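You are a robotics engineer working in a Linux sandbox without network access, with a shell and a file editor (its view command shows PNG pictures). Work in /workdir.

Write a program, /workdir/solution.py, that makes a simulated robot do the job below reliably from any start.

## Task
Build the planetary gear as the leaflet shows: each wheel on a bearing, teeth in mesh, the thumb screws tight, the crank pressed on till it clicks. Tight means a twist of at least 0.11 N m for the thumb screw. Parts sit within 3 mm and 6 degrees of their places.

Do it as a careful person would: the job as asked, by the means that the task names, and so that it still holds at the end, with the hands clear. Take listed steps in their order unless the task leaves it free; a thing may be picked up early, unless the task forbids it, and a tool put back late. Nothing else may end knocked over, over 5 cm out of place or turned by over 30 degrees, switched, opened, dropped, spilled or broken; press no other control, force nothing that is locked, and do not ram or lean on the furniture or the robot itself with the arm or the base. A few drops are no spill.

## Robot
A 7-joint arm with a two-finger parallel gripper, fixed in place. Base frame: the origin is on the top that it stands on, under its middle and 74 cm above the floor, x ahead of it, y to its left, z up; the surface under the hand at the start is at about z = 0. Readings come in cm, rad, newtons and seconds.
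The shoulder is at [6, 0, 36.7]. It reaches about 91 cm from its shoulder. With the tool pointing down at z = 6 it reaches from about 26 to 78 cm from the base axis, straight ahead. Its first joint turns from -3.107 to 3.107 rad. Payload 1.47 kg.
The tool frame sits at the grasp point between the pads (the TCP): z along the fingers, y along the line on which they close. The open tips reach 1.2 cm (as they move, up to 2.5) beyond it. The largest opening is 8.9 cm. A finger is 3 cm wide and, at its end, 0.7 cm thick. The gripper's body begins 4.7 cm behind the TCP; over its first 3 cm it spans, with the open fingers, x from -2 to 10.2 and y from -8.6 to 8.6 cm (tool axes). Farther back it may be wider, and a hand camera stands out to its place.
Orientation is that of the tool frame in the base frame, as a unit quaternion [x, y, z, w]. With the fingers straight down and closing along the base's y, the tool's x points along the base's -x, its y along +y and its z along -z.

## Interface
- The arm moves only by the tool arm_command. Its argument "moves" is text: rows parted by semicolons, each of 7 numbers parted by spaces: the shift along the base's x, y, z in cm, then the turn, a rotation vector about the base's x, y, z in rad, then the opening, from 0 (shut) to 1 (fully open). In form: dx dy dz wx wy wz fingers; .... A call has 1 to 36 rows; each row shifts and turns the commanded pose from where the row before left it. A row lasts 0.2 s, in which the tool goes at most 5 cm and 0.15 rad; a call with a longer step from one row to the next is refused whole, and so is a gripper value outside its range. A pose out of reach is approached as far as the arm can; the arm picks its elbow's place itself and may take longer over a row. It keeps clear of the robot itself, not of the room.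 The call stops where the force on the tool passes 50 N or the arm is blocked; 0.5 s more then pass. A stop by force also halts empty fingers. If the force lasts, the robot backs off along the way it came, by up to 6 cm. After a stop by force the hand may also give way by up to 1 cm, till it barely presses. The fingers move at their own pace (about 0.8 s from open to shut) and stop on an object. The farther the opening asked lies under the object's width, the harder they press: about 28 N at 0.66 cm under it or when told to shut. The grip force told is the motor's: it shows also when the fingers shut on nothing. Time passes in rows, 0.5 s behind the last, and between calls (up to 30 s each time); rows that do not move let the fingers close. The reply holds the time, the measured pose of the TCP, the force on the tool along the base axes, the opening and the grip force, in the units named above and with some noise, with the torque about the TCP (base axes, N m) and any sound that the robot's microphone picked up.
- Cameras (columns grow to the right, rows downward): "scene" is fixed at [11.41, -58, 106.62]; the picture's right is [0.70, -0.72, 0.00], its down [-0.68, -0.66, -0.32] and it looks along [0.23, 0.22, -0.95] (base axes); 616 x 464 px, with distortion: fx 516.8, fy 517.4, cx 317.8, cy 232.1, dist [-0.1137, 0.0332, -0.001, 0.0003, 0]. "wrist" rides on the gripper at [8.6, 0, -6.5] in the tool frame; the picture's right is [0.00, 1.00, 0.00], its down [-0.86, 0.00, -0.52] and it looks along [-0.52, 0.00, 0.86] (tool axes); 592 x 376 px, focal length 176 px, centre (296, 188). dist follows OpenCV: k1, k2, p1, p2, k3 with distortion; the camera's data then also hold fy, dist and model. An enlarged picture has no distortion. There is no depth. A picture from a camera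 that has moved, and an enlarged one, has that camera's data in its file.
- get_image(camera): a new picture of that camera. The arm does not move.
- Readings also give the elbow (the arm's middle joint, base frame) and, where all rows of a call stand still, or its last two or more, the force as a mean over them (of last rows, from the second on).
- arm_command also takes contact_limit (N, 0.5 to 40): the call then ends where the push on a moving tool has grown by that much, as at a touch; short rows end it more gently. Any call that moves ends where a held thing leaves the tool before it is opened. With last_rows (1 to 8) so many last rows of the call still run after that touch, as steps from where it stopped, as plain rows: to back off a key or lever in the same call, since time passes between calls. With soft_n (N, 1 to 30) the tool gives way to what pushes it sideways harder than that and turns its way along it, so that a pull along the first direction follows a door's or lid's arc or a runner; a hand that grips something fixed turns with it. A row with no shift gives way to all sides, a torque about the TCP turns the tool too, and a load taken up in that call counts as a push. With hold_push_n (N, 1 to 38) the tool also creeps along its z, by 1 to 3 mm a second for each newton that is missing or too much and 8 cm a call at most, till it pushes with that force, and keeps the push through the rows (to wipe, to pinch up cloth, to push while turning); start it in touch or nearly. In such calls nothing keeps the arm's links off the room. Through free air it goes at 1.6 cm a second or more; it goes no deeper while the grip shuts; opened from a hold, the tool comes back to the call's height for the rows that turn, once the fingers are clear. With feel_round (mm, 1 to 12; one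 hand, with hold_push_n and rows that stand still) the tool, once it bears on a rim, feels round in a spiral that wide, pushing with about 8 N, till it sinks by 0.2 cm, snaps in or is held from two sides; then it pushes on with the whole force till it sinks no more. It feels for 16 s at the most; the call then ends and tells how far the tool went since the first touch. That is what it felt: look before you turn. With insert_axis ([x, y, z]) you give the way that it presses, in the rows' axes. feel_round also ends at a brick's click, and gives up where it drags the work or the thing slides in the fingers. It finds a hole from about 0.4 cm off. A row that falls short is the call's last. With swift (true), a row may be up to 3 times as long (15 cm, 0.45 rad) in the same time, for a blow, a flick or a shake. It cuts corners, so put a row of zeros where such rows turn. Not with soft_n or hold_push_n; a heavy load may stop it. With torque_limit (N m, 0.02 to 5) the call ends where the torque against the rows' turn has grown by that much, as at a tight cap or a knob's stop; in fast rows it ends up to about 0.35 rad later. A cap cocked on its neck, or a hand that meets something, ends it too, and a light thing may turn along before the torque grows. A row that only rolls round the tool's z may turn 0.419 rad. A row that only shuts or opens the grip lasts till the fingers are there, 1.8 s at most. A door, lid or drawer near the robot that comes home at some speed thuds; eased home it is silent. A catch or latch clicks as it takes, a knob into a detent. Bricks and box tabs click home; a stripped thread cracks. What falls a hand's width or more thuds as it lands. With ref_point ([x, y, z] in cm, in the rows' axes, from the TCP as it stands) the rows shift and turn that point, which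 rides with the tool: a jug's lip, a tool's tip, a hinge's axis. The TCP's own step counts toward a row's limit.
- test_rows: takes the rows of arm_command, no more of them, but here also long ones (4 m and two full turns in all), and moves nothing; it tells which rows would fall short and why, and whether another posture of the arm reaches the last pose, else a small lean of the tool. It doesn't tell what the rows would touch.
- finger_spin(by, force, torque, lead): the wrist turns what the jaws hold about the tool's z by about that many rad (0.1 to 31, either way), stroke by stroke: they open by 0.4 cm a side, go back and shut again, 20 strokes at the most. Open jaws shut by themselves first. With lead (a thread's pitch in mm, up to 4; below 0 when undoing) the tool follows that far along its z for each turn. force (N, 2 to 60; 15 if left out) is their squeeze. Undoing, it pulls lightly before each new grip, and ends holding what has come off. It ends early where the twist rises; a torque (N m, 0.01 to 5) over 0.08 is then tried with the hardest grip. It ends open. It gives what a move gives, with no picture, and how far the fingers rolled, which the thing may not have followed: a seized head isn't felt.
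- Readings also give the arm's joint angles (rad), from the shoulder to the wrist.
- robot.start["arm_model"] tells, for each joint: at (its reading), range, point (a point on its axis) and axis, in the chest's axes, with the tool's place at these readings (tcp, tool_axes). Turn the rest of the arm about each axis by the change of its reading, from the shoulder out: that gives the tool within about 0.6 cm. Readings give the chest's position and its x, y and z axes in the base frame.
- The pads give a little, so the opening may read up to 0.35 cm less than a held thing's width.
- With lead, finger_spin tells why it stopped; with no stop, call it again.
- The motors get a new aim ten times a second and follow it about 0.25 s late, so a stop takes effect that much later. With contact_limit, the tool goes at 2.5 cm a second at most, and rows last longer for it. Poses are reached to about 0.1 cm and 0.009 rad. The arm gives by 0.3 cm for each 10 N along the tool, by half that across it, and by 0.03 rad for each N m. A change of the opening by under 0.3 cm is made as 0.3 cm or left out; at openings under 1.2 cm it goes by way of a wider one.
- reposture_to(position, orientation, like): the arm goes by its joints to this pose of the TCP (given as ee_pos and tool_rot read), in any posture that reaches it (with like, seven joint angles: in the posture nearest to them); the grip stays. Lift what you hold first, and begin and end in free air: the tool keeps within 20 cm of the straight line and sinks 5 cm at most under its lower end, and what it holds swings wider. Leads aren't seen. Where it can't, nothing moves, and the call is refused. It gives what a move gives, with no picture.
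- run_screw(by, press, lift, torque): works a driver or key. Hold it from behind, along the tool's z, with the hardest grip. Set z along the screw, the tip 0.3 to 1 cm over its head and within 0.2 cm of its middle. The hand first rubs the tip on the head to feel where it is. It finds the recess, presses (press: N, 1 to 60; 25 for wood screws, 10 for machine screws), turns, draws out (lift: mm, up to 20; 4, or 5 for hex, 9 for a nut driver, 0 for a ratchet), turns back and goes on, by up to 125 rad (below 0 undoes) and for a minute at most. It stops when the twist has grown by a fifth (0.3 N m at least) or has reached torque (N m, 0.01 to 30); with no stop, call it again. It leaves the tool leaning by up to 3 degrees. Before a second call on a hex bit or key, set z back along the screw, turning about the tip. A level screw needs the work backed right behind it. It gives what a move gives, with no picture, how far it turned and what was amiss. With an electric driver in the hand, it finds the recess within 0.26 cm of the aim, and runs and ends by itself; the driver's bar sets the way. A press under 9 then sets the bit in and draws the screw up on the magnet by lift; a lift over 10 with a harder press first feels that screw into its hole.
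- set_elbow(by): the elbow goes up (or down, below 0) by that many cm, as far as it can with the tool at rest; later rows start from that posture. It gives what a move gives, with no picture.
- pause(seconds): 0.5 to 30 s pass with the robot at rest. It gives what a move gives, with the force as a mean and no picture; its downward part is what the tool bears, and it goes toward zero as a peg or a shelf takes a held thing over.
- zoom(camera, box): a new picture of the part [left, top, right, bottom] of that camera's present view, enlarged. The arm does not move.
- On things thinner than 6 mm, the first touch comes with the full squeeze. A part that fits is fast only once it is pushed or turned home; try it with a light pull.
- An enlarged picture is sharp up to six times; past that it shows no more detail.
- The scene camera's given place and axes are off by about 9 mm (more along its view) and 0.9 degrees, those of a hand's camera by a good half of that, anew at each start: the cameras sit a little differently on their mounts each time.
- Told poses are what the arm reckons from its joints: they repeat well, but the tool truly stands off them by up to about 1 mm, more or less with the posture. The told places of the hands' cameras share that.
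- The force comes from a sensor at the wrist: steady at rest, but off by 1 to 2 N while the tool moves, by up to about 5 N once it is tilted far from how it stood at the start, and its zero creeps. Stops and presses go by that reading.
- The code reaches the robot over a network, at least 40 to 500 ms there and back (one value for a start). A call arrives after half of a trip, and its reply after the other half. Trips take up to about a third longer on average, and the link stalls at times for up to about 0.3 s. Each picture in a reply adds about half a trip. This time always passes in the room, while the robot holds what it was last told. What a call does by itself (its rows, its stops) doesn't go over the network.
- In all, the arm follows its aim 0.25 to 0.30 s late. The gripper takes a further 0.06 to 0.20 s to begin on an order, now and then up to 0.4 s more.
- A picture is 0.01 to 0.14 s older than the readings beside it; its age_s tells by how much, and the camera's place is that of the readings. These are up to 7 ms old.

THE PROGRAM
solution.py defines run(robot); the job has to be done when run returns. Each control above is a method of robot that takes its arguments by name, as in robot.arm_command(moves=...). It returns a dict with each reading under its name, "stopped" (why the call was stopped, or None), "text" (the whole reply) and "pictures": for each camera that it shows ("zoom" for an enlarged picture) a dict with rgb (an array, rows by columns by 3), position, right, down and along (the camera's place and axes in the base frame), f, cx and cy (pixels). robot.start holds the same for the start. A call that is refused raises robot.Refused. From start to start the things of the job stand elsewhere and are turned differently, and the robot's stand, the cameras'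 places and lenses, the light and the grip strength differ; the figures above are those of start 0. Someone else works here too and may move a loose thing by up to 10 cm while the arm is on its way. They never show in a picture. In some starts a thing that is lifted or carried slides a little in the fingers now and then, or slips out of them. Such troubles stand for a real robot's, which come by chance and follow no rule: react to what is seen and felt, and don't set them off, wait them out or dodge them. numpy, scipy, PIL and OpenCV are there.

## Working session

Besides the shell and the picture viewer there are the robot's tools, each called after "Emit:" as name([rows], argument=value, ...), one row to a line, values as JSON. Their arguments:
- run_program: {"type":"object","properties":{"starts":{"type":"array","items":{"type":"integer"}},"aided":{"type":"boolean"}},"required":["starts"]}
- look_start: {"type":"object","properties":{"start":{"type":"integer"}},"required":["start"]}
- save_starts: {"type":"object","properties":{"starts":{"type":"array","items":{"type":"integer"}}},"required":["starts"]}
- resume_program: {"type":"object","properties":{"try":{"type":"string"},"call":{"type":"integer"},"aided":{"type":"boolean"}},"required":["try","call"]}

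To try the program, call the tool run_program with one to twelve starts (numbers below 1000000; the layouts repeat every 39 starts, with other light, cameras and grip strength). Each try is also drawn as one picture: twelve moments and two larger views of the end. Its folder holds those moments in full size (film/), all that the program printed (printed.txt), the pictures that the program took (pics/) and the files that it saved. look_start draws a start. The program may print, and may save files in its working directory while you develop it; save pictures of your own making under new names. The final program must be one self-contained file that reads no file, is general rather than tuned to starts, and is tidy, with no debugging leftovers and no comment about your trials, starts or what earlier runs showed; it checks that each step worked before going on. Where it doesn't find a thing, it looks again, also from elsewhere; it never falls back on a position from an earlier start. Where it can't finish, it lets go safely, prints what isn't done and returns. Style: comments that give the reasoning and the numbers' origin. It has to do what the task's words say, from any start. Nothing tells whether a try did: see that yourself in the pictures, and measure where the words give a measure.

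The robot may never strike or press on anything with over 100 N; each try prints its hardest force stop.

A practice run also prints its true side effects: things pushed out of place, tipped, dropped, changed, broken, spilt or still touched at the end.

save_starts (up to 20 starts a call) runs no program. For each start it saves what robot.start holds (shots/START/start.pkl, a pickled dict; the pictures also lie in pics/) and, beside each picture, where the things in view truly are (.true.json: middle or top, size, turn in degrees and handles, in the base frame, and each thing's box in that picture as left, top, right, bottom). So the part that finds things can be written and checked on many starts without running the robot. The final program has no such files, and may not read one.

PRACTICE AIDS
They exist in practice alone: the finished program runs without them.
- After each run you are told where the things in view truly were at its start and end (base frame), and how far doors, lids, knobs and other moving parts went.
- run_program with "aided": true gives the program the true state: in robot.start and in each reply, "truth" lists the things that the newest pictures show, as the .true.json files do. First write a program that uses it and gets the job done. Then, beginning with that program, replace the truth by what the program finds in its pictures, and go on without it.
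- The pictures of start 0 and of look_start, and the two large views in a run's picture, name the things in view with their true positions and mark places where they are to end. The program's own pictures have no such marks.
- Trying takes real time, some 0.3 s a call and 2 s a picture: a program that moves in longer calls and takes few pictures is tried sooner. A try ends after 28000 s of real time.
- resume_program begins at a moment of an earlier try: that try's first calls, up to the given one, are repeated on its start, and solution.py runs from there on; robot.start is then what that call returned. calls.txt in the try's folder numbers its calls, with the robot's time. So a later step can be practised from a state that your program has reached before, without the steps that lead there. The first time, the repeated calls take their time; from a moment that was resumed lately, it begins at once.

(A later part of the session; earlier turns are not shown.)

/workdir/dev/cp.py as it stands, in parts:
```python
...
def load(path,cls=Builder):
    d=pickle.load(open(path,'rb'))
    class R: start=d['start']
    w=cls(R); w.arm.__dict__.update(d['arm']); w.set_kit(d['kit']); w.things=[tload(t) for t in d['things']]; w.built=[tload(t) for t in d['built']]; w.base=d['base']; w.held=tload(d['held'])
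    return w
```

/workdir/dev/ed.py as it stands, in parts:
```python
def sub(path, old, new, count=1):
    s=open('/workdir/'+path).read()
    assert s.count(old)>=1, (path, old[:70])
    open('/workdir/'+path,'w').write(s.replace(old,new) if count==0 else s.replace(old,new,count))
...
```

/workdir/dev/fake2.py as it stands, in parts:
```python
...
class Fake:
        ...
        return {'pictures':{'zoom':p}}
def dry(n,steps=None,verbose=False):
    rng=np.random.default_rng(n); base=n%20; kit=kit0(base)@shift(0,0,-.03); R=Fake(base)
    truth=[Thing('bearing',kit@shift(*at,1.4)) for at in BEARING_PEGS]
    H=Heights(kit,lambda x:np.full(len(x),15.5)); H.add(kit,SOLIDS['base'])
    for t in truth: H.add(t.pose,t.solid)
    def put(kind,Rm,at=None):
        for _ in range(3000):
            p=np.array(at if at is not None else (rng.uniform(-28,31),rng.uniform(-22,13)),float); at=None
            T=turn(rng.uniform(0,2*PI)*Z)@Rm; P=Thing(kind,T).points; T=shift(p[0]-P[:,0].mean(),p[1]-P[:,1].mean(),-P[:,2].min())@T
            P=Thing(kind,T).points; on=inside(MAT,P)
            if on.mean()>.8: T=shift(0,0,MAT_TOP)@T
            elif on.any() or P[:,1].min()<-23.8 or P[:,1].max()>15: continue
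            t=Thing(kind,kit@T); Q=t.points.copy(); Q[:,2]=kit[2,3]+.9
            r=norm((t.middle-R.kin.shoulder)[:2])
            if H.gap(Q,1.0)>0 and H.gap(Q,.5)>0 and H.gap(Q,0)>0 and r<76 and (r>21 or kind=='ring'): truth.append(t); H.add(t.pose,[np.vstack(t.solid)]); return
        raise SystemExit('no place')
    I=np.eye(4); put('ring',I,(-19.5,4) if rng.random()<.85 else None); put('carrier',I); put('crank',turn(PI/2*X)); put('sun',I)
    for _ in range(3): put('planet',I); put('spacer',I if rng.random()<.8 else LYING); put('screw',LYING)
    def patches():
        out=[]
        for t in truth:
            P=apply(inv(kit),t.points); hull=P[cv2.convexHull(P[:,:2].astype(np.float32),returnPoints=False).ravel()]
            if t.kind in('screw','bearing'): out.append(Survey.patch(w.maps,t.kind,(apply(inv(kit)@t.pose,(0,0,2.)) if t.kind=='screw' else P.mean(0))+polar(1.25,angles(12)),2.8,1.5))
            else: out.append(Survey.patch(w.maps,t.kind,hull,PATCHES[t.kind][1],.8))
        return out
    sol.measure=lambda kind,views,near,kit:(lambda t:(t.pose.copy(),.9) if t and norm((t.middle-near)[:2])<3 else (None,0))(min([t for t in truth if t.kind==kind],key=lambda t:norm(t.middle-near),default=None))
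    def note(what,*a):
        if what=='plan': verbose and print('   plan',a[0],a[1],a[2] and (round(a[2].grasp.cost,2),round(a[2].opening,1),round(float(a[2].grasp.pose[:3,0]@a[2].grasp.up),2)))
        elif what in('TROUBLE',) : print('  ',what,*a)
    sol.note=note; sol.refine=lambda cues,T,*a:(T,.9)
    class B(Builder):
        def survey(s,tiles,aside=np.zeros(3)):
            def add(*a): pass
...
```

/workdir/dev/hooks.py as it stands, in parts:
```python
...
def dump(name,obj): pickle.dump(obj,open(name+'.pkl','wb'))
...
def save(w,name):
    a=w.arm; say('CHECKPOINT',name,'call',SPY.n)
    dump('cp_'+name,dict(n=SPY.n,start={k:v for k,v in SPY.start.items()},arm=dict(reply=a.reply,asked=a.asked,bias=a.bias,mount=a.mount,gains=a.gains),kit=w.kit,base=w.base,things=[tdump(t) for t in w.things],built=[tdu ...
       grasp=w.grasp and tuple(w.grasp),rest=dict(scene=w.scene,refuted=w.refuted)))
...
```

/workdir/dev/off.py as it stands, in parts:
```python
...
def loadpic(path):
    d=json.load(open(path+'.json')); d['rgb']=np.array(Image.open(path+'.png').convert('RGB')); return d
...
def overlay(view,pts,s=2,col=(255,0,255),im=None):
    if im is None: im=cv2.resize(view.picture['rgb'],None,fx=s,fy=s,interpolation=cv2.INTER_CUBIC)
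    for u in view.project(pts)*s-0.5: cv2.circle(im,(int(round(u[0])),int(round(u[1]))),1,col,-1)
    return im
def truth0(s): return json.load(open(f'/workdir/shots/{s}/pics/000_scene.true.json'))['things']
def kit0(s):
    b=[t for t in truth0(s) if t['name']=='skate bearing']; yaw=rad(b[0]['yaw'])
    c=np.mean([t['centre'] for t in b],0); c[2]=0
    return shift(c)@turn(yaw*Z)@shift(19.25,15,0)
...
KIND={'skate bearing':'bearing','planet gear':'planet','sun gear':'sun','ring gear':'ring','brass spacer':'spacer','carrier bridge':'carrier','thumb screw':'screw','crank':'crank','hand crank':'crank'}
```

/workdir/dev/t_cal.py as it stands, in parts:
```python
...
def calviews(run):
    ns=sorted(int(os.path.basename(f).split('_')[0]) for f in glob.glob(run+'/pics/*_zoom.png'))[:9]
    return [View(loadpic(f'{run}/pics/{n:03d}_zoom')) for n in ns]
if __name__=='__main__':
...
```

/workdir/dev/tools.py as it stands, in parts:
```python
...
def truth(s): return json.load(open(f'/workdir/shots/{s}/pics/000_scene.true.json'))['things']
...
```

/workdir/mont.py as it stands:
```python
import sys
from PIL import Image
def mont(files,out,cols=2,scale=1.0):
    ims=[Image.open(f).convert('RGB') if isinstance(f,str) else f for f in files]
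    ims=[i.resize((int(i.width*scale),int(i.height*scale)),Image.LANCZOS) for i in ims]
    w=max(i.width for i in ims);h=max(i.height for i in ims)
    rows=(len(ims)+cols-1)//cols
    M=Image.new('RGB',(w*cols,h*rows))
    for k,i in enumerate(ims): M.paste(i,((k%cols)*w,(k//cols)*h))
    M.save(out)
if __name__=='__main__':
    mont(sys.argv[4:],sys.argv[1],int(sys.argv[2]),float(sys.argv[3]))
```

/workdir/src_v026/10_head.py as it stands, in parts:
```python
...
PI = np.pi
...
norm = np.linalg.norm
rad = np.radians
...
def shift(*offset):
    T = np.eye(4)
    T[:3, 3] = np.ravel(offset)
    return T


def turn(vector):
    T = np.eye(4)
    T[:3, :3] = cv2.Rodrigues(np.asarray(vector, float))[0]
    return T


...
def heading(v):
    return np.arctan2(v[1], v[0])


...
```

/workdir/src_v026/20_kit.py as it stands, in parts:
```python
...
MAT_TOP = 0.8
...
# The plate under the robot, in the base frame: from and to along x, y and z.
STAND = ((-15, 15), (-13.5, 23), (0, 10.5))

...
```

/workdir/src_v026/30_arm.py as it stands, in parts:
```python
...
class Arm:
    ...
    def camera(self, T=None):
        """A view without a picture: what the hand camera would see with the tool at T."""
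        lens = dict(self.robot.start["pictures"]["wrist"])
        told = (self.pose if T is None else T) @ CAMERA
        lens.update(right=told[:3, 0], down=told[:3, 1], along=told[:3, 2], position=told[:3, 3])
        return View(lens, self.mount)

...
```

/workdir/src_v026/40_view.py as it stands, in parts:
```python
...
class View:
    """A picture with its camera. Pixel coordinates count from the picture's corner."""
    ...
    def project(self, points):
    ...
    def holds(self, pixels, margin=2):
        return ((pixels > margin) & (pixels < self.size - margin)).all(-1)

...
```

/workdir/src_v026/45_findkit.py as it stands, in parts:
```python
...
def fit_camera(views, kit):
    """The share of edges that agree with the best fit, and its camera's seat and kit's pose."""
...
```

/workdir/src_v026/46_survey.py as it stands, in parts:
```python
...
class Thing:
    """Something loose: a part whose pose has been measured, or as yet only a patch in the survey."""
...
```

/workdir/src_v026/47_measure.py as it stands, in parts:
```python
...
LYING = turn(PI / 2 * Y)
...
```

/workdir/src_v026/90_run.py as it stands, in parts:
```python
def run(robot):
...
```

```bash
cd /workdir && cat dev/cp.py; sed -n 80,140p dev/fake2.py; cat dev/t_why.py | head -40
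```

```text
import sys; sys.path.insert(0,'/workdir/dev')
from off import *
def tload(d):
    if d is None: return None
    t=object.__new__(Thing); t.__dict__.update(d); return t
def load(path,cls=Builder):
    d=pickle.load(open(path,'rb'))
    class R: start=d['start']
    w=cls(R); w.arm.__dict__.update(d['arm']); w.set_kit(d['kit']); w.things=[tload(t) for t in d['things']]; w.built=[tload(t) for t in d['built']]; w.base=d['base']; w.held=tload(d['held'])
    return w
            def grip(w):
                if w==0: R.width=pick.grasp.width
                g(w)
            s.arm.grip=grip
            try: Builder.pick(s,thing,pick)
            finally: s.arm.grip=g
            truth.remove(t)
        def let_go(s):
            t=Builder.let_go(s); R.width=0; R.floor=-99
            if norm((t.middle-s.base[:3,3])[:2])>7: truth.append(Thing(t.kind,t.pose@about((0,0,1.105),PI*X) if t.kind=='spacer' and t.pose[2,2]<-.7 else t.pose)); R.skip=truth[-1]
            s.hmap=None; return t
        def move_part(s,thing,seats=()):
            if verbose: at=inv(kit)@thing.pose; print('   move',thing.kind,at[:3,3],'axis',at[:3,2],'reach',round(norm((thing.middle-s.arm.kin.shoulder)[:2])),'rel heading',round(wrap(heading(thing.pose[:3,2])-heading(s.arm.kin.shoulder-thing.middle)),2))
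            return Builder.move_part(s,thing,seats)
        def recover(s): raise Hopeless('stop')
        def carry(s,goals,hover,enough=0.):
            g=Builder.carry(s,goals,hover,enough); R.floor=(g@inv(s.held.pose))[2,3]; return g
        def work_in(s,T,step,axis): R.floor=T[2,3]+max(step.bites-.15,0); return Builder.work_in(s,T,step,axis)
        def find_mouth(s,T,step,axis): R.floor=T[2,3]+step.bites-.15; s.touch_at(shift(0,0,step.entry+.35)@T,1,3)
        def tap_in(s,T): R.spun=R.turned=0; R.floor=T[2,3]-LEAD_IN; return Builder.tap_in(s,T)
        def screw_down(s,free):
            R.width=1.85; r=Builder.screw_down(s,free); R.width=0; return r
        def find_head(s,screw): return s.base@shift(*screw.pose[:2,3],PIN_TOP-LEAD_IN-THREAD*R.spun)
        def press(s,part,spot,opening,start,limit=44):
            R.floor=apply(s.base@part.pose,spot)[2]+tip_reach(opening); r=Builder.press(s,part,spot,opening,start,limit); R.floor=-99; return r
    w=B(R); w.set_kit(kit); w.maps=Survey(kit); w.hmap=None; R.skip=None
    w.maps.things=patches
    def check():
        if w.hmap is None:
            w.hmap=w.fixed.copy()
            for t in truth:
                if t is not R.skip: w.hmap.add(t.pose,t.solid)
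            for t in w.built[:-1 if 'screw' in R.ctx and w.built[-1].kind=='screw' and len(w.built)>int(R.ctx[5:])+1 else None]: w.hmap.add(w.base@t.pose,t.solid)
        g=w.hmap.gap(apply(R.T,np.vstack(hand_points(round(R.o,1)))),0.0)
        if g<-0.08 and R.ctx not in R.hit: R.hit.add(R.ctx); print('   COLLISION',R.ctx,round(g,2),apply(inv(kit),R.T[:3,3]),R.o,[f.name for f in traceback.extract_stack() if 'sol.py' in f.filename][-6:])
    R.check=check
    w.survey(TILES); times=[round(R.t)]
    for i,step in enumerate(STEPS):
        if steps and step.kind not in steps: w.built.append(Thing(step.kind,shift(step.place)@turn(PIN_ANGLES[0]*Z*(step.kind=='carrier')))); continue
        R.ctx=f'{step.kind}{i}'; t0=R.t; c0=time.time(); w.hmap=None
        try: w.do(step)
        except Trouble as e: print('   FAILED',n,R.ctx,e,[(np.round(apply(inv(kit),t.middle),1),round(norm((t.middle-R.kin.shoulder)[:2]))) for t in truth if t.kind==step.kind]); break
        times.append((step.kind[:2],round(R.t-t0),round(time.time()-c0)))
    w.withdraw(); print(n,'t',round(R.t),'calls',R.calls,'pics',R.pics,' '.join(str(t).replace(' ','').replace("'",'') for t in times),flush=True)
if __name__=='__main__':
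    for n in eval(sys.argv[1]): dry(n,sys.argv[2].split(',') if len(sys.argv)>2 else None,len(sys.argv)>3)
import sys; sys.path.insert(0,'/workdir/dev')
from cp import *
import sol
def case(s,i,ex,run='021',show=True):
    w=load(f'/workdir/runs/{run}_start{s}/cp_{i}.pkl'); d=pickle.load(open(f'/workdir/runs/{run}_start{s}/ex{ex}.pkl','rb'))
    th=Thing(d['kind'],d['pose']); w.things=[t for t in w.things if norm((t.middle-th.middle)[:2])>2]+[th]
    w.built=[b for b in w.built if b.pose[2,3]>-5]
    if apply(inv(w.kit),th.points)[:,1].max()>13:
        from t_leaf import survey_views
        S=Survey(w.kit)
        for b,v in list(zip(TILES,survey_views(f'/workdir/runs/{run}_start{s}')[1]))[5:]:
            c=int((b[0]-S.BOX[0])/S.CELL); f=S.first_line(v,b); S.foot[c:c+len(f)]=f
        w.fixed=Heights(w.kit,S.leaflet_foot); print('foot',S.leaflet_foot(apply(inv(w.kit),th.middle)[0]+np.arange(-6,7,3.)))
    H=w.heights(th); seats=[w.base@shift(STEPS[i].place)@turn(a*Z) for a in angles(STEPS[i].turns)]
    print('==',s,i,th.kind,apply(inv(w.kit),th.middle),'axis',(inv(w.kit)@th.pose)[:3,2],'reach',round(norm((th.middle-w.arm.kin.shoulder)[:2])))
    t0=time.time()
    fit=[g for g in grasps_of(th) if g.fitting]; p=w.plan(th,fit,lambda g:seats,H); print('  direct',p and (round(p.grasp.cost,2),p.opening))
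    for f in (grasps_of,awkward_grasps):
        G=f(th); room=[g for g in G if H.room(th.pose@g.pose,(g.width+.6,g.width))]; ok=[g for g in room if w.strain(th.pose@g.pose,(g.width+.6,g.width),H)<np.inf]
        print('  ',f.__name__,len(G),'room',len(room),'strain ok',len(ok),[(way.__name__,(lambda p:p and round(p.grasp.cost,2))(w.plan(th,G,way,H))) for way in w.ways_to_move(th,H,seats)],round(time.time()-t0,1))
    return w,th,H
CASES=[(8,11,920),(19,10,781),(6,11,803),(17,3,313),(18,3,352),(19,3,302),(9,7,1171),(12,7,640),(0,7,651),(19,6,479)]
if __name__=='__main__':
    for c in (eval(sys.argv[1]) if len(sys.argv)>1 else CASES): case(*c)
```

```bash
cd /workdir && cat > dev/t_x.py <<'EOF'
import sys; sys.path.insert(0,'/workdir/dev')
from off import *
for s in range(32):
    try: K=kit0(s)
    except Exception as e: print(s,'?',e); continue
    T=truth0(s)
    near=sorted([(round(float(np.hypot(t['centre'][0]-6,t['centre'][1])),1),KIND.get(t['name'],t['name']),np.round(t['centre'][:2],1).tolist()) for t in T if t['name'] in KIND])[:3]
    print(s,np.round(K[:2,3],1),round(np.degrees(heading(K[:3,0]))),near)
EOF
python3 dev/t_x.py; ls runs/026_start22/pics | sed -n 1,474p | grep png | tr '\n' ' ' | sed 's/_zoom.png//g'
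```

```text
0 [ 39.8 -28.8] -45 [(20.3, 'bearing', [9.8, -19.9]), (21.7, 'planet', [2.0, -21.3]), (25.0, 'bearing', [13.6, -23.8])]
1 [ 39.8 -28.8] -45 [(20.3, 'bearing', [9.8, -19.9]), (21.6, 'planet', [3.0, -21.4]), (25.0, 'bearing', [13.6, -23.8])]
2 [ 32.8 -35.9] -45 [(22.7, 'planet', [8.1, -22.6]), (24.9, 'ring', [21.8, -19.2]), (27.2, 'bearing', [2.7, -27.0])]
3 [48.5 -7.2] 0 [(21.9, 'planet', [21.7, -15.2]), (23.2, 'ring', [29.0, -3.2]), (26.8, 'bearing', [21.0, -22.2])]
4 [ 32.8 -35.9] -45 [(24.9, 'ring', [21.8, -19.2]), (27.2, 'bearing', [2.7, -27.0]), (28.1, 'planet', [10.7, -27.7])]
5 [ 32.7 -35.9] -45 [(25.7, 'planet', [18.5, -22.5]), (26.7, 'planet', [10.9, -26.2]), (27.2, 'bearing', [2.7, -27.0])]
6 [48.5 -2.2] 0 [(22.8, 'bearing', [21.0, -17.2]), (23.1, 'ring', [29.0, 1.8]), (26.8, 'bearing', [26.5, -17.2])]
7 [48.5 -2.2] 0 [(18.7, 'planet', [21.7, -10.2]), (22.8, 'bearing', [21.0, -17.2]), (23.1, 'ring', [29.0, 1.8])]
8 [43.5 -2.2] 0 [(18.1, 'ring', [24.0, 1.8]), (19.9, 'bearing', [16.0, -17.2]), (23.2, 'bearing', [21.5, -17.2])]
9 [48.5 -7.2] 0 [(21.9, 'planet', [21.7, -15.2]), (23.2, 'ring', [29.0, -3.2]), (26.8, 'bearing', [21.0, -22.2])]
10 [48.5 -7.2] 0 [(21.9, 'planet', [21.7, -15.2]), (23.2, 'ring', [29.0, -3.2]), (26.8, 'bearing', [21.0, -22.2])]
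11 [43.5 -2.2] 0 [(18.1, 'ring', [24.0, 1.8]), (19.9, 'bearing', [16.0, -17.2]), (20.6, 'planet', [23.9, -10.2])]
12 [12.2 48.5] 90 [(29.1, 'ring', [8.2, 29.0]), (29.8, 'bearing', [27.2, 21.0]), (31.5, 'planet', [33.1, 16.0])]
13 [ 32.8 -35.9] -45 [(22.7, 'planet', [8.1, -22.6]), (24.9, 'ring', [21.8, -19.2]), (27.2, 'bearing', [2.7, -27.0])]
14 [48.5 -7.2] 0 [(23.2, 'ring', [29.0, -3.2]), (25.4, 'planet', [26.7, -14.7]), (26.8, 'bearing', [21.0, -22.2])]
15 [ 32.7 -35.9] -45 [(24.9, 'ring', [21.8, -19.2]), (27.2, 'bearing', [2.7, -27.0]), (30.9, 'bearing', [6.6, -30.9])]
16 [48.5  2.8] 0 [(16.5, 'planet', [21.7, -5.2]), (19.3, 'bearing', [21.0, -12.2]), (23.9, 'bearing', [26.5, -12.2])]
17 [ 32.7 -35.9] -45 [(24.9, 'ring', [21.8, -19.2]), (27.2, 'bearing', [2.7, -27.0]), (30.9, 'bearing', [6.6, -30.9])]
18 [ 32.7 -35.9] -45 [(24.9, 'ring', [21.8, -19.2]), (26.4, 'planet', [12.8, -25.5]), (27.2, 'bearing', [2.7, -27.0])]
19 [ 39.8 -28.8] -45 [(20.3, 'bearing', [9.8, -19.9]), (24.0, 'planet', [19.0, -20.2]), (25.0, 'bearing', [13.6, -23.8])]
20 [ 32.7 -35.9] -45 [(24.9, 'ring', [21.8, -19.2]), (26.1, 'planet', [12.7, -25.2]), (27.2, 'bearing', [2.7, -27.0])]
21 [ 39.8 -28.8] -45 [(18.0, 'planet', [15.2, -15.5]), (20.3, 'bearing', [9.8, -19.9]), (25.0, 'bearing', [13.6, -23.8])]
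22 [43.5 -2.2] 0 [(14.8, 'planet', [16.7, -10.2]), (18.1, 'ring', [24.0, 1.8]), (19.9, 'bearing', [16.0, -17.2])]
23 [48.5  7.8] 0 [(15.7, 'planet', [21.7, -0.2]), (16.6, 'bearing', [21.0, -7.2]), (21.7, 'bearing', [26.5, -7.2])]
24 [ 32.7 -35.9] -45 [(22.7, 'planet', [8.1, -22.6]), (24.9, 'ring', [21.8, -19.2]), (27.2, 'bearing', [2.7, -27.0])]
25 [ 39.8 -28.8] -45 [(18.0, 'planet', [15.2, -15.5]), (20.3, 'bearing', [9.8, -19.9]), (25.0, 'bearing', [13.6, -23.8])]
26 [ 32.8 -35.9] -45 [(24.9, 'ring', [21.8, -19.2]), (27.2, 'bearing', [2.7, -27.0]), (30.9, 'bearing', [6.6, -30.9])]
27 [48.5 -7.2] 0 [(23.2, 'ring', [29.0, -3.2]), (26.8, 'bearing', [21.0, -22.2]), (27.5, 'planet', [28.9, -15.2])]
28 [ 32.7 -35.9] -45 [(22.7, 'planet', [8.1, -22.6]), (24.9, 'ring', [21.8, -19.2]), (27.2, 'bearing', [2.7, -27.0])]
29 [ 32.7 -35.9] -45 [(24.9, 'ring', [21.8, -19.2]), (27.2, 'bearing', [2.7, -27.0]), (30.9, 'bearing', [6.6, -30.9])]
30 [ 32.7 -35.9] -45 [(22.7, 'planet', [8.1, -22.6]), (24.9, 'ring', [21.8, -19.2]), (27.2, 'bearing', [2.7, -27.0])]
31 [ 39.8 -28.8] -45 [(18.0, 'planet', [15.2, -15.5]), (20.3, 'bearing', [9.8, -19.9]), (23.3, 'planet', [3.7, -23.2])]
000_scene.png 000_wrist.png 004 008 017 021 025 028 032 037 041 045 048 050 053 057 059 062 064 067 071 075 077 085 092 093 1000 1002 1004 1009 1018 1028 1031 1037 1044 1054 1057 1064 1072 1082 1085 1091 1098 1108 1111 1118 111 1128 1130 1132 1134 1138 1141 1143 1145 1150 1160 1162 1164 1166 1171 1174 1176 1178 1183 1190 1200 1203 1209 1216 1227 1230 1236 1243 1253 1256 1262 1269 1279 1282 1289 1297 1307 1310 1316 1323 1333 1336 1342 1349 137 139 146 156 164 167 169 171 175 187 188 206 228 230 237 245 253 255 260 266 267 285 307 310 314 321 322 339 362 365 367 369 371 373 378 384 385 395 408 411 415 417 423 429 430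 443 457 461 464 466 470 478 492 495 502 512 514 516 518 523 526 528 530 535 544 552 555 561 567 569 571 573 577 580 582 584 590 597 607 610 614 622 632 635 641 649 659 662 668 675 686 689 695 703 714 717 723 728 730 732 734 738 742 744 746 751 758 768 771 778 785 795 798 804 812 822 825 831 838 849 852 858 866 876 879 886 893 907 910 916 923 933 935 937 939 943 946 948 950 955 962 973 976 982 990 993 997 
```

```bash
cd /workdir && P=runs/026_start22/pics; python3 mont.py v/a.png 3 0.85 $P/000_wrist.png $P/048_zoom.png $P/461_zoom.png $P/464_zoom.png $P/466_zoom.png $P/470_zoom.png runs/026_start22/film/11_2666s.png runs/026_start23/film/00_0s.png runs/026_start29/film/00_0s.png
```

```text
(no output)
```

View /workdir/v/a.png

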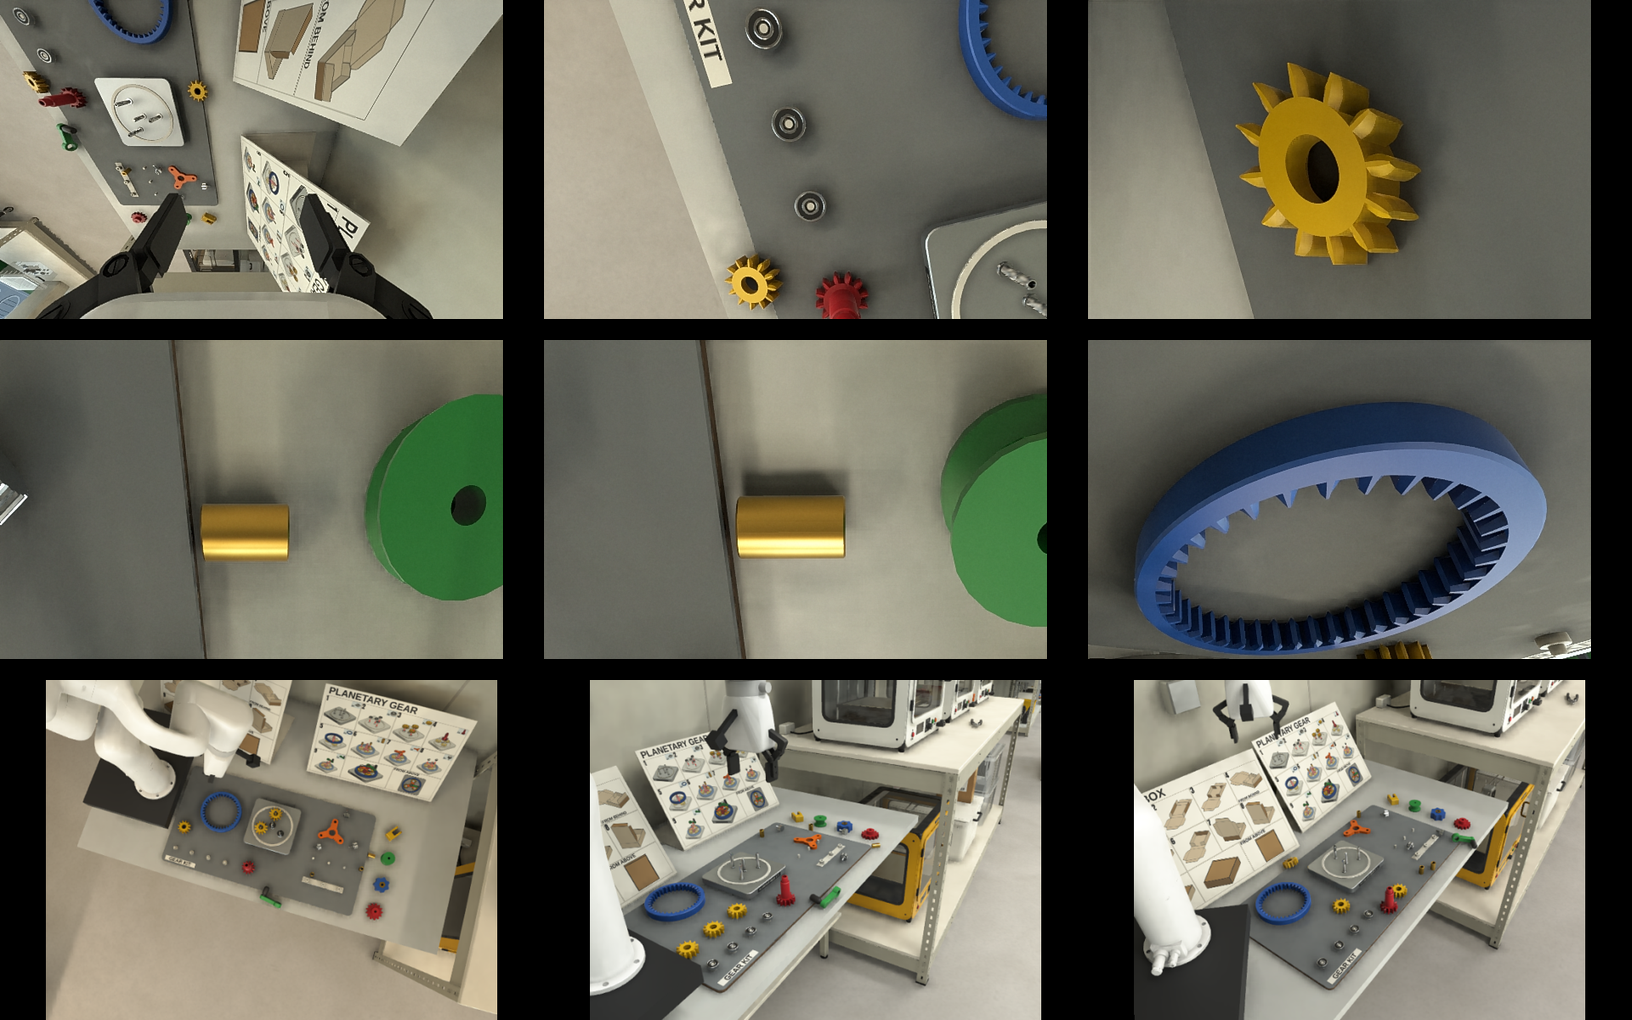

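```bash
cd /workdir && cat > dev/t_x.py <<'EOF'
import sys; sys.path.insert(0,'/workdir/dev')
from off import *
files=[]
def edges(z):
    c=np.array([(15,-13.5),(15,23),(-15,23),(-15,-13.5),(15,-13.5)],float)
    return np.vstack([np.linspace(np.r_[c[i],z],np.r_[c[i+1],z],30) for i in range(4)])
for s in (22,23,29,31,21,8):
    v=View(loadpic(f'/workdir/shots/{s}/pics/000_scene'))
    im=overlay(v,edges(10.5),3); im=overlay(v,edges(8.5),3,(0,255,0),im)
    u=(v.project([15,-8,9])*3).astype(int); x0,y0=np.clip(u-[330,280],0,[616*3-660,464*3-560])
    Image.fromarray(im[y0:y0+560,x0:x0+660]).save(f'/workdir/v/t{s}.png'); files.append(f'/workdir/v/t{s}.png')
import subprocess; subprocess.run(['python3','/workdir/mont.py','/workdir/v/a.png','3','0.8',*files])
# which zoom pictures of run 22 show the plate's corner?
for f in sorted(glob.glob('/workdir/runs/026_start22/pics/*_zoom.png')):
    v=View(loadpic(f[:-4])); P=np.array([[15,-13.5,9.5],[15,-5,9.5]])
    if v.holds(v.project(P)).any() and (((P-v.eye)@v.camera[:3,2])>0).all(): print(f[-13:],v.project(P).round(),v.eye.round(1))
EOF
python3 dev/t_x.py
```

```text
/045_zoom.png [[411. 194.]
 [595. 151.]] [ 14.6 -16.2  28. ]
/071_zoom.png [[-166.   87.]
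 [  22.  128.]] [17.8  8.1 27.9]
1128_zoom.png [[320. 157.]
 [301. -81.]] [ 14.6 -16.2  27.9]
1134_zoom.png [[-163.   86.]
 [  25.  128.]] [17.8  8.  27.9]
1160_zoom.png [[318. 156.]
 [299. -83.]] [ 14.6 -16.3  27.9]
1166_zoom.png [[-169.   82.]
 [  22.  125.]] [17.8  8.1 27.8]
/478_zoom.png [[333. 300.]
 [285. 304.]] [30.2  9.4  8. ]
/512_zoom.png [[320. 156.]
 [300. -83.]] [ 14.5 -16.2  28. ]
/518_zoom.png [[-163.   86.]
 [  25.  129.]] [17.8  8.  27.9]
/567_zoom.png [[317. 157.]
 [300. -83.]] [ 14.6 -16.2  28. ]
/573_zoom.png [[-166.   84.]
 [  24.  127.]] [17.9  8.  27.9]
/728_zoom.png [[320. 156.]
 [300. -83.]] [ 14.6 -16.2  27.8]
/734_zoom.png [[-165.   89.]
 [  24.  130.]] [17.9  8.  27.9]
/758_zoom.png [[529. 360.]
 [398. 364.]] [ 34.5 -10.3  10.6]
/933_zoom.png [[319. 155.]
 [301. -86.]] [ 14.4 -16.3  27.9]
/939_zoom.png [[-161.   85.]
 [  28.  128.]] [17.8  8.  27.9]
/993_zoom.png [[-167.   84.]
 [  21.  126.]] [17.8  8.1 27.8]
```

View /workdir/v/a.png

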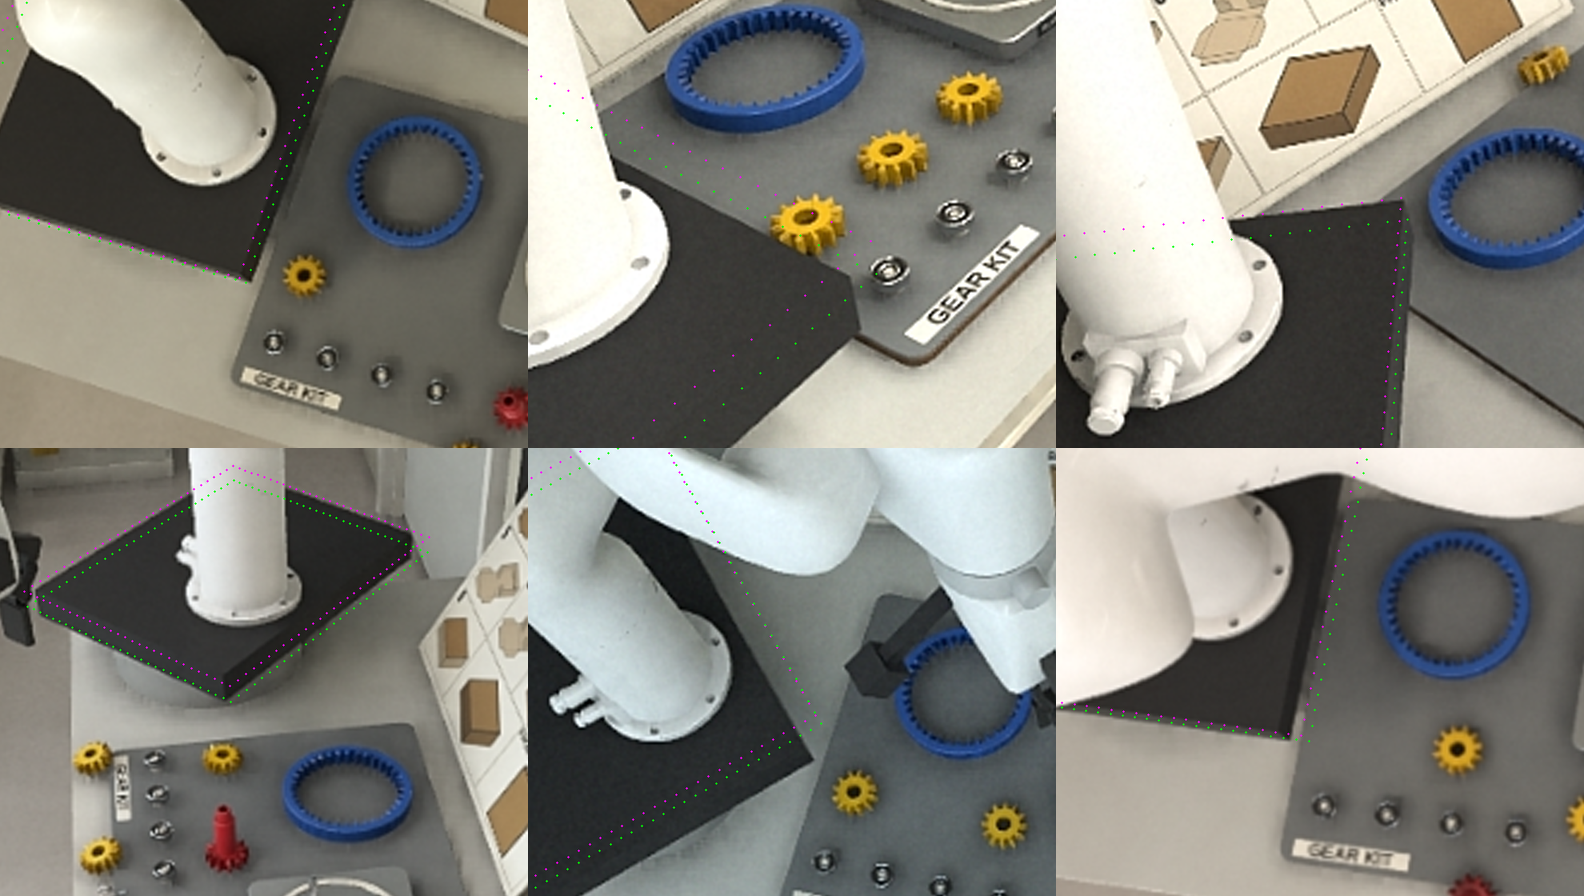

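```bash
cd /workdir && cat > dev/t_x.py <<'EOF'
import sys; sys.path.insert(0,'/workdir/dev')
from off import *
from t_cal import calviews
run='/workdir/runs/026_start22'
V=calviews(run); sh,m,K=fit_camera(V[1:],kit0(22)); print(sh,m,K[:3,3])
pickle.dump((m,K),open('/workdir/v/cal22.pkl','wb'))
def edges(z):
    c=np.array([(15,23),(15,-13.5),(-15,-13.5)],float)
    return np.vstack([np.linspace(np.r_[c[i],z],np.r_[c[i+1],z],int(norm(c[i]-c[i+1]))+1) for i in range(2)])
files=[]
for n in (45,512,71,518,478,758):
    v=View(loadpic(f'{run}/pics/{n:03d}_zoom'),m)
    v.picture['rgb']=(255*(v.picture['rgb']/255.)**.6).astype(np.uint8)
    im=overlay(v,edges(10.5),1); im=overlay(v,edges(8.5),1,(0,255,0),im)
    Image.fromarray(im).save(f'/workdir/v/t{n}.png'); files.append(f'/workdir/v/t{n}.png')
import subprocess; subprocess.run(['python3','/workdir/mont.py','/workdir/v/a.png','3','1',*files])
EOF
python3 dev/t_x.py
```

```text
0.947979797979798 [ 0.484 -0.159 -0.401  0.003  0.008 -0.006] [43.533 -2.151 -0.108]
```

View /workdir/v/a.png

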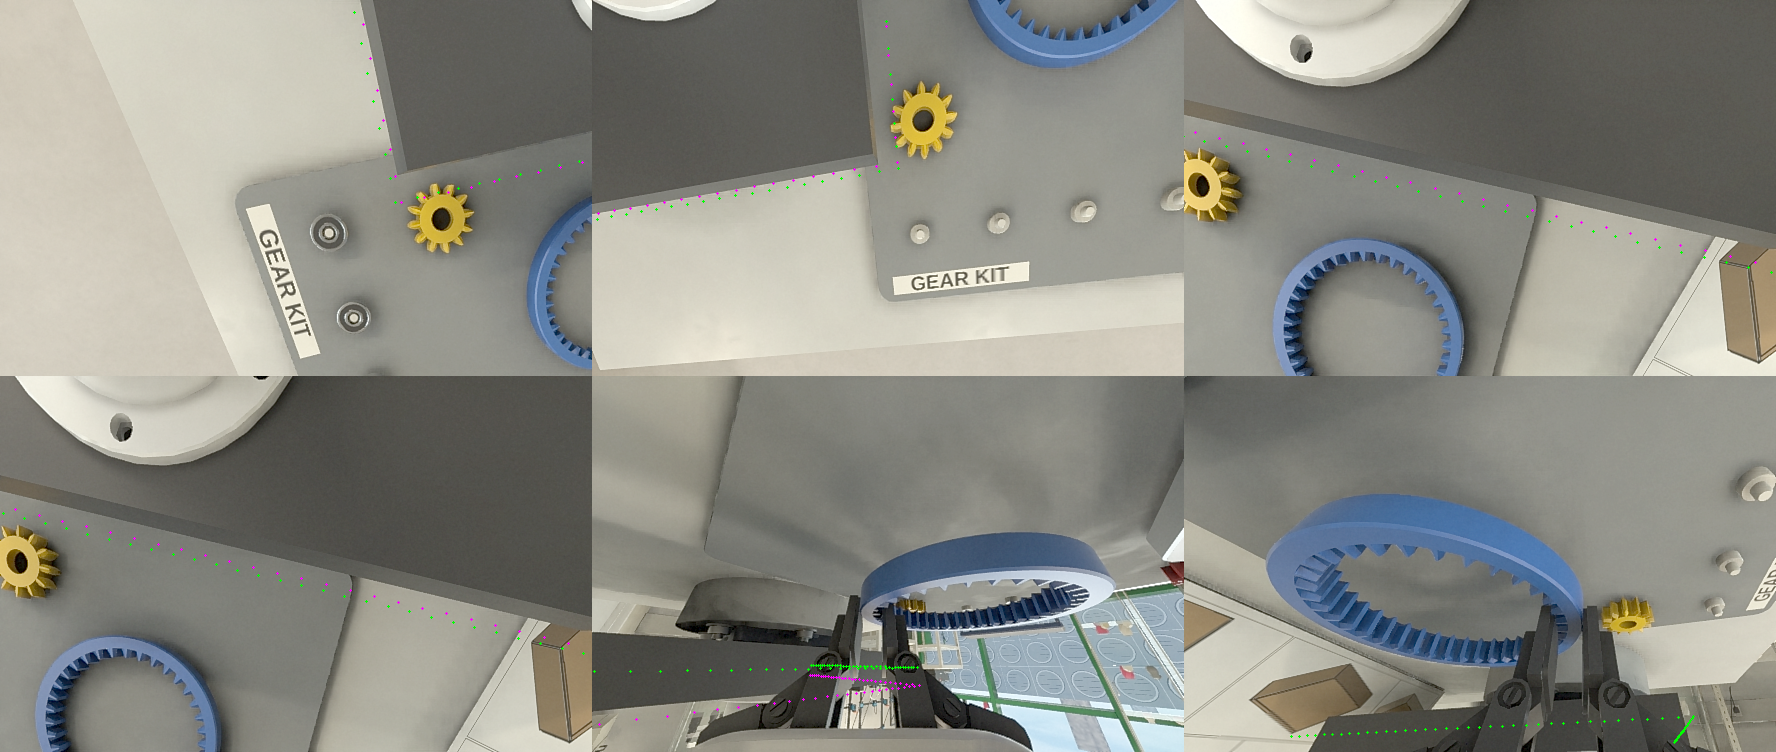

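```bash
cd /workdir && cat > dev/t_x.py <<'EOF'
import sys; sys.path.insert(0,'/workdir/dev')
from off import *
m,K=pickle.load(open('/workdir/v/cal22.pkl','rb')); run='/workdir/runs/026_start22'
def edges(z,x=14,y=-13):
    c=np.array([(x,23),(x,y),(-15,y)],float)
    return np.vstack([np.linspace(np.r_[c[i],z],np.r_[c[i+1],z],int(norm(c[i]-c[i+1]))+1) for i in range(2)])
files=[]
for n in (45,512,518,758):
    v=View(loadpic(f'{run}/pics/{n:03d}_zoom'),m)
    v.picture['rgb']=(255*(v.picture['rgb']/255.)**.6).astype(np.uint8)
    im=overlay(v,edges(10),2); im=overlay(v,edges(7),2,(0,255,0),im)
    Image.fromarray(im).save(f'/workdir/v/t{n}.png'); files.append(f'/workdir/v/t{n}.png')
import subprocess; subprocess.run(['python3','/workdir/mont.py','/workdir/v/a.png','2','0.7',*files])
EOF
python3 dev/t_x.py
```

```text
(no output)
```

View /workdir/v/a.png

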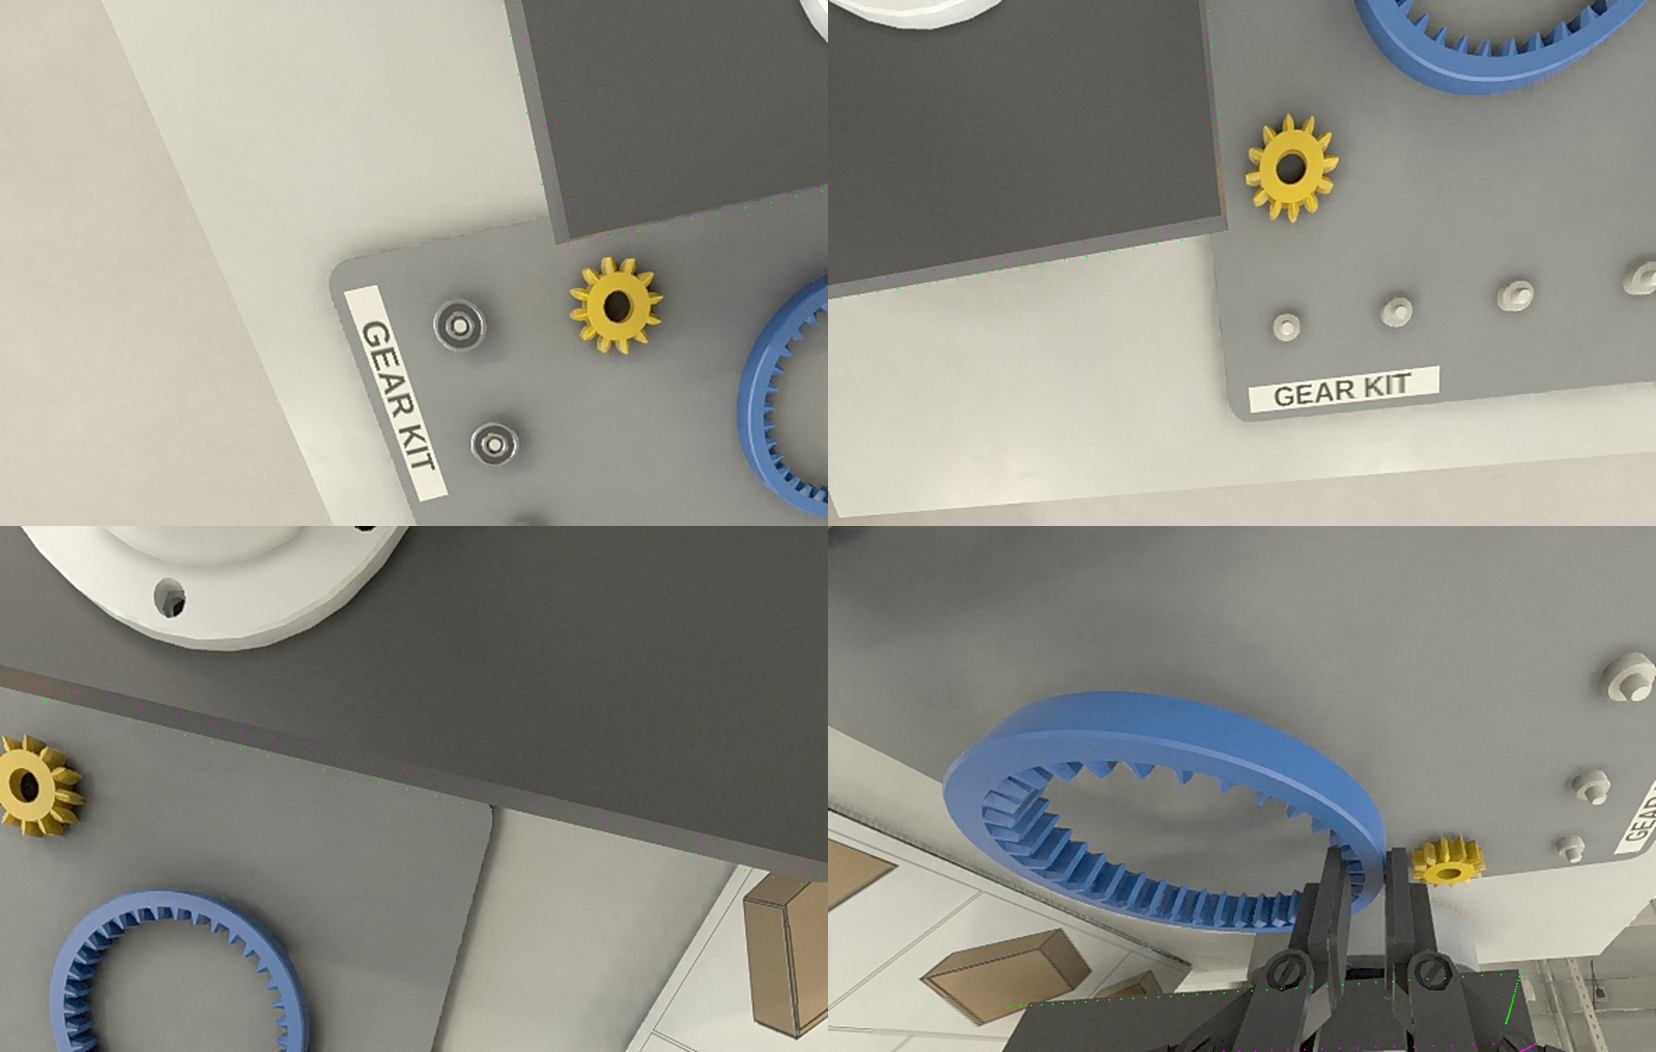

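```bash
cd /workdir && python3 - <<'EOF'
import sys; sys.path.insert(0,'dev')
from ed import *
sub('src/20_kit.py','STAND = ((-15, 15), (-13.5, 23), (0, 10.5))','STAND = ((-15, 14.05), (-13.05, 23), (0, 10.05))')
sub('dev/fake2.py','''def dry(n,steps=None,verbose=False):
    rng=np.random.default_rng(n); base=n%20; kit=kit0(base)@shift(0,0,-.03); R=Fake(base)
''','''def dry(n,steps=None,verbose=False):
    pose=None
    if isinstance(n,tuple): n,pose=n[0],n[1:]
    rng=np.random.default_rng(n); base=n%32; kit=kit0(base)@shift(0,0,-.03); R=Fake(base)
    if pose: kit=shift(pose[0],pose[1],-.03)@turn(rad(pose[2])*Z); print(pose,end=' ')
''')
sub('dev/fake2.py','''    I=np.eye(4); put('ring',I,(-19.5,4) if rng.random()<.85 else None); put('carrier',I); put('crank',turn(PI/2*X)); put('sun',I)
    for _ in range(3): put('planet',I); put('spacer',I if rng.random()<.8 else LYING); put('screw',LYING)
''','''    I=np.eye(4)
    if pose:
        for k,at,a in [('ring',(-19.5,4),0),('sun',(-3.5,-14.5),0),('planet',(-26.8,-8),0),('planet',(-19.6,-8),20),('planet',(-12.4,-8),40)]:
            t=Thing(k,kit@shift(*at,MAT_TOP)@turn(rad(a)*Z)); truth.append(t); H.add(t.pose,[np.vstack(t.solid)])
    else: put('ring',I,(-19.5,4) if rng.random()<.85 else None)
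    put('carrier',I); put('crank',turn(PI/2*X)); pose or put('sun',I)
    for _ in range(3): pose or put('planet',I); put('spacer',I if rng.random()<.8 else LYING); put('screw',LYING)
''')
EOF
./build.sh; (timeout 280 python3 dev/fake2.py "[(22,43.5,-2.2,0),(22,43.5,-7.2,0)]" bearing,planet,ring v > v/o1.txt 2>&1 &  timeout 280 python3 dev/fake2.py "[(22,43.5,2.8,0)]" bearing,planet,ring v > v/o2.txt 2>&1; wait); cut -c1-220 v/o1.txt | head -70; cut -c1-220 v/o2.txt | head -50
```

```text
(43.5, -2.2, 0)    plan bearing direct None
   move bearing [-27.5 -15.    1.4] axis [0. 0. 1.] reach 20 rel heading -2.1
   plan bearing grasp standing (np.float64(1.05), 3.4, -0.34)
   plan bearing direct (np.float64(0.8), 3.4, 0.0)
   plan bearing direct None
   move bearing [-22.  -15.    1.4] axis [0. 0. 1.] reach 23 rel heading -2.3
   plan bearing grasp standing (np.float64(0.6), 3.4, -0.2)
   plan bearing direct (0, 3.4, 0.0)
   plan bearing direct (0, 3.4, 0.0)
   plan bearing direct (np.float64(0.8), 3.4, 0.0)
   plan planet direct None
   move planet [-26.8  -8.    0.8] axis [0. 0. 1.] reach 15 rel heading -2.38
   plan planet grasp standing None
   plan planet awkwa standing None
   plan planet direct None
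   move planet [-26.8  -8.    0.8] axis [0. 0. 1.] reach 15 rel heading -2.38
   plan planet grasp standing None
   plan planet awkwa standing None
   plan planet direct None
   move planet [-19.6  -8.    0.8] axis [0. 0. 1.] reach 21 rel heading -2.62
   plan planet grasp standing (np.float64(1.05), 5.3, -0.34)
   plan planet direct (0.0, 5.3, 0.0)
   plan planet direct None
   move planet [-26.8  -8.    0.8] axis [0. 0. 1.] reach 15 rel heading -2.38
   plan planet grasp standing None
   plan planet awkwa standing None
   plan planet direct None
   move planet [-26.8  -8.    0.8] axis [0. 0. 1.] reach 15 rel heading -2.38
   plan planet grasp standing None
   plan planet awkwa standing None
   plan planet direct (0.0, 5.3, 0.0)
   plan planet direct None
   move planet [-26.8  -8.    0.8] axis [0. 0. 1.] reach 15 rel heading -2.38
   plan planet grasp standing None
   plan planet awkwa standing None
   plan planet direct None
   move planet [-26.8  -8.    0.8] axis [0. 0. 1.] reach 15 rel heading -2.38
   plan planet grasp standing None
   plan planet awkwa standing None
   COLLISION planet6 -0.13 [-26.668  -8.132   4.925] 0.150072 ['fetch', 'make_room', 'drag', 'probe', 'follow', 'rows']
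   plan planet direct None
   move planet [-26.8  -8.    0.8] axis [0. 0. 1.] reach 15 rel heading -2.38
   plan planet grasp standing None
   plan planet awkwa standing None
   plan planet direct None
   move planet [-26.8  -8.    0.8] axis [0. 0. 1.] reach 15 rel heading -2.38
   plan planet grasp standing None
   plan planet awkwa standing None
   plan planet direct None
   move planet [-26.8  -8.    0.8] axis [0. 0. 1.] reach 15 rel heading -2.38
   plan planet grasp standing None
   plan planet awkwa standing None
   plan planet direct None
   move planet [-26.8  -8.    0.8] axis [0. 0. 1.] reach 15 rel heading -2.38
   plan planet grasp standing None
   plan planet awkwa standing None
   plan planet direct None
   move planet [-26.8  -8.    0.8] axis [0. 0. 1.] reach 15 rel heading -2.38
   plan planet grasp standing None
   plan planet awkwa standing None
   plan planet direct None
   move planet [-26.8  -8.    0.8] axis [0. 0. 1.] reach 15 rel heading -2.38
   plan planet grasp standing None
   plan planet awkwa standing None
   plan planet direct None
   move planet [-26.8  -8.    0.8] axis [0. 0. 1.] reach 15 rel heading -2.38
   plan planet grasp standing None
   plan planet awkwa standing None
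   plan planet direct None
   move planet [-26.8  -8.    0.8] axis [0. 0. 1.] reach 15 rel heading -2.38
(43.5, 2.8, 0)    plan bearing direct None
   move bearing [-27.5 -15.    1.4] axis [0. 0. 1.] reach 16 rel heading -2.26
   plan bearing grasp standing None
   plan bearing awkwa standing None
   plan bearing direct None
   move bearing [-27.5 -15.    1.4] axis [0. 0. 1.] reach 16 rel heading -2.26
   plan bearing grasp standing None
   plan bearing awkwa standing None
   plan bearing direct None
   move bearing [-22.  -15.    1.4] axis [0. 0. 1.] reach 20 rel heading -2.48
   plan bearing grasp standing (np.float64(1.05), 3.4, -0.34)
   plan bearing direct None
   move bearing [-16.5 -15.    1.4] axis [0. 0. 1.] reach 24 rel heading -2.62
   plan bearing grasp standing (np.float64(0.6), 3.4, -0.2)
   plan bearing direct (np.float64(0.8), 3.4, 0.0)
   plan bearing direct None
   move bearing [-27.5 -15.    1.4] axis [0. 0. 1.] reach 16 rel heading -2.26
   plan bearing grasp standing None
   plan bearing awkwa standing None
   plan bearing direct None
   move bearing [-27.5 -15.    1.4] axis [0. 0. 1.] reach 16 rel heading -2.26
   plan bearing grasp standing None
   plan bearing awkwa standing None
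   plan bearing direct (0, 3.4, 0.0)
   plan bearing direct None
   move bearing [-27.5 -15.    1.4] axis [0. 0. 1.] reach 16 rel heading -2.26
   plan bearing grasp standing None
   plan bearing awkwa standing None
   plan bearing direct None
   move bearing [-27.5 -15.    1.4] axis [0. 0. 1.] reach 16 rel heading -2.26
   plan bearing grasp standing None
   plan bearing awkwa standing None
   plan bearing direct (0, 3.4, 0.0)
   plan bearing direct None
   move bearing [-27.5 -15.    1.4] axis [0. 0. 1.] reach 16 rel heading -2.26
   plan bearing grasp standing None
   plan bearing awkwa standing None
   plan bearing direct None
   move bearing [-27.5 -15.    1.4] axis [0. 0. 1.] reach 16 rel heading -2.26
   plan bearing grasp standing None
   plan bearing awkwa standing None
   move planet [-26.8  -8.    0.8] axis [0. 0. 1.] reach 12 rel heading -2.69
   plan planet grasp standing None
   plan planet awkwa standing None
   move planet [-19.6  -8.    0.8] axis [0. 0. 1.] reach 19 rel heading -2.86
   plan planet grasp standing (np.float64(1.65), 5.3, -0.52)
   plan bearing direct None
   move bearing [-27.5 -15.    1.4] axis [0. 0. 1.] reach 16 rel heading -2.26
   plan bearing grasp standing None
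   plan bearing awkwa standing None
```

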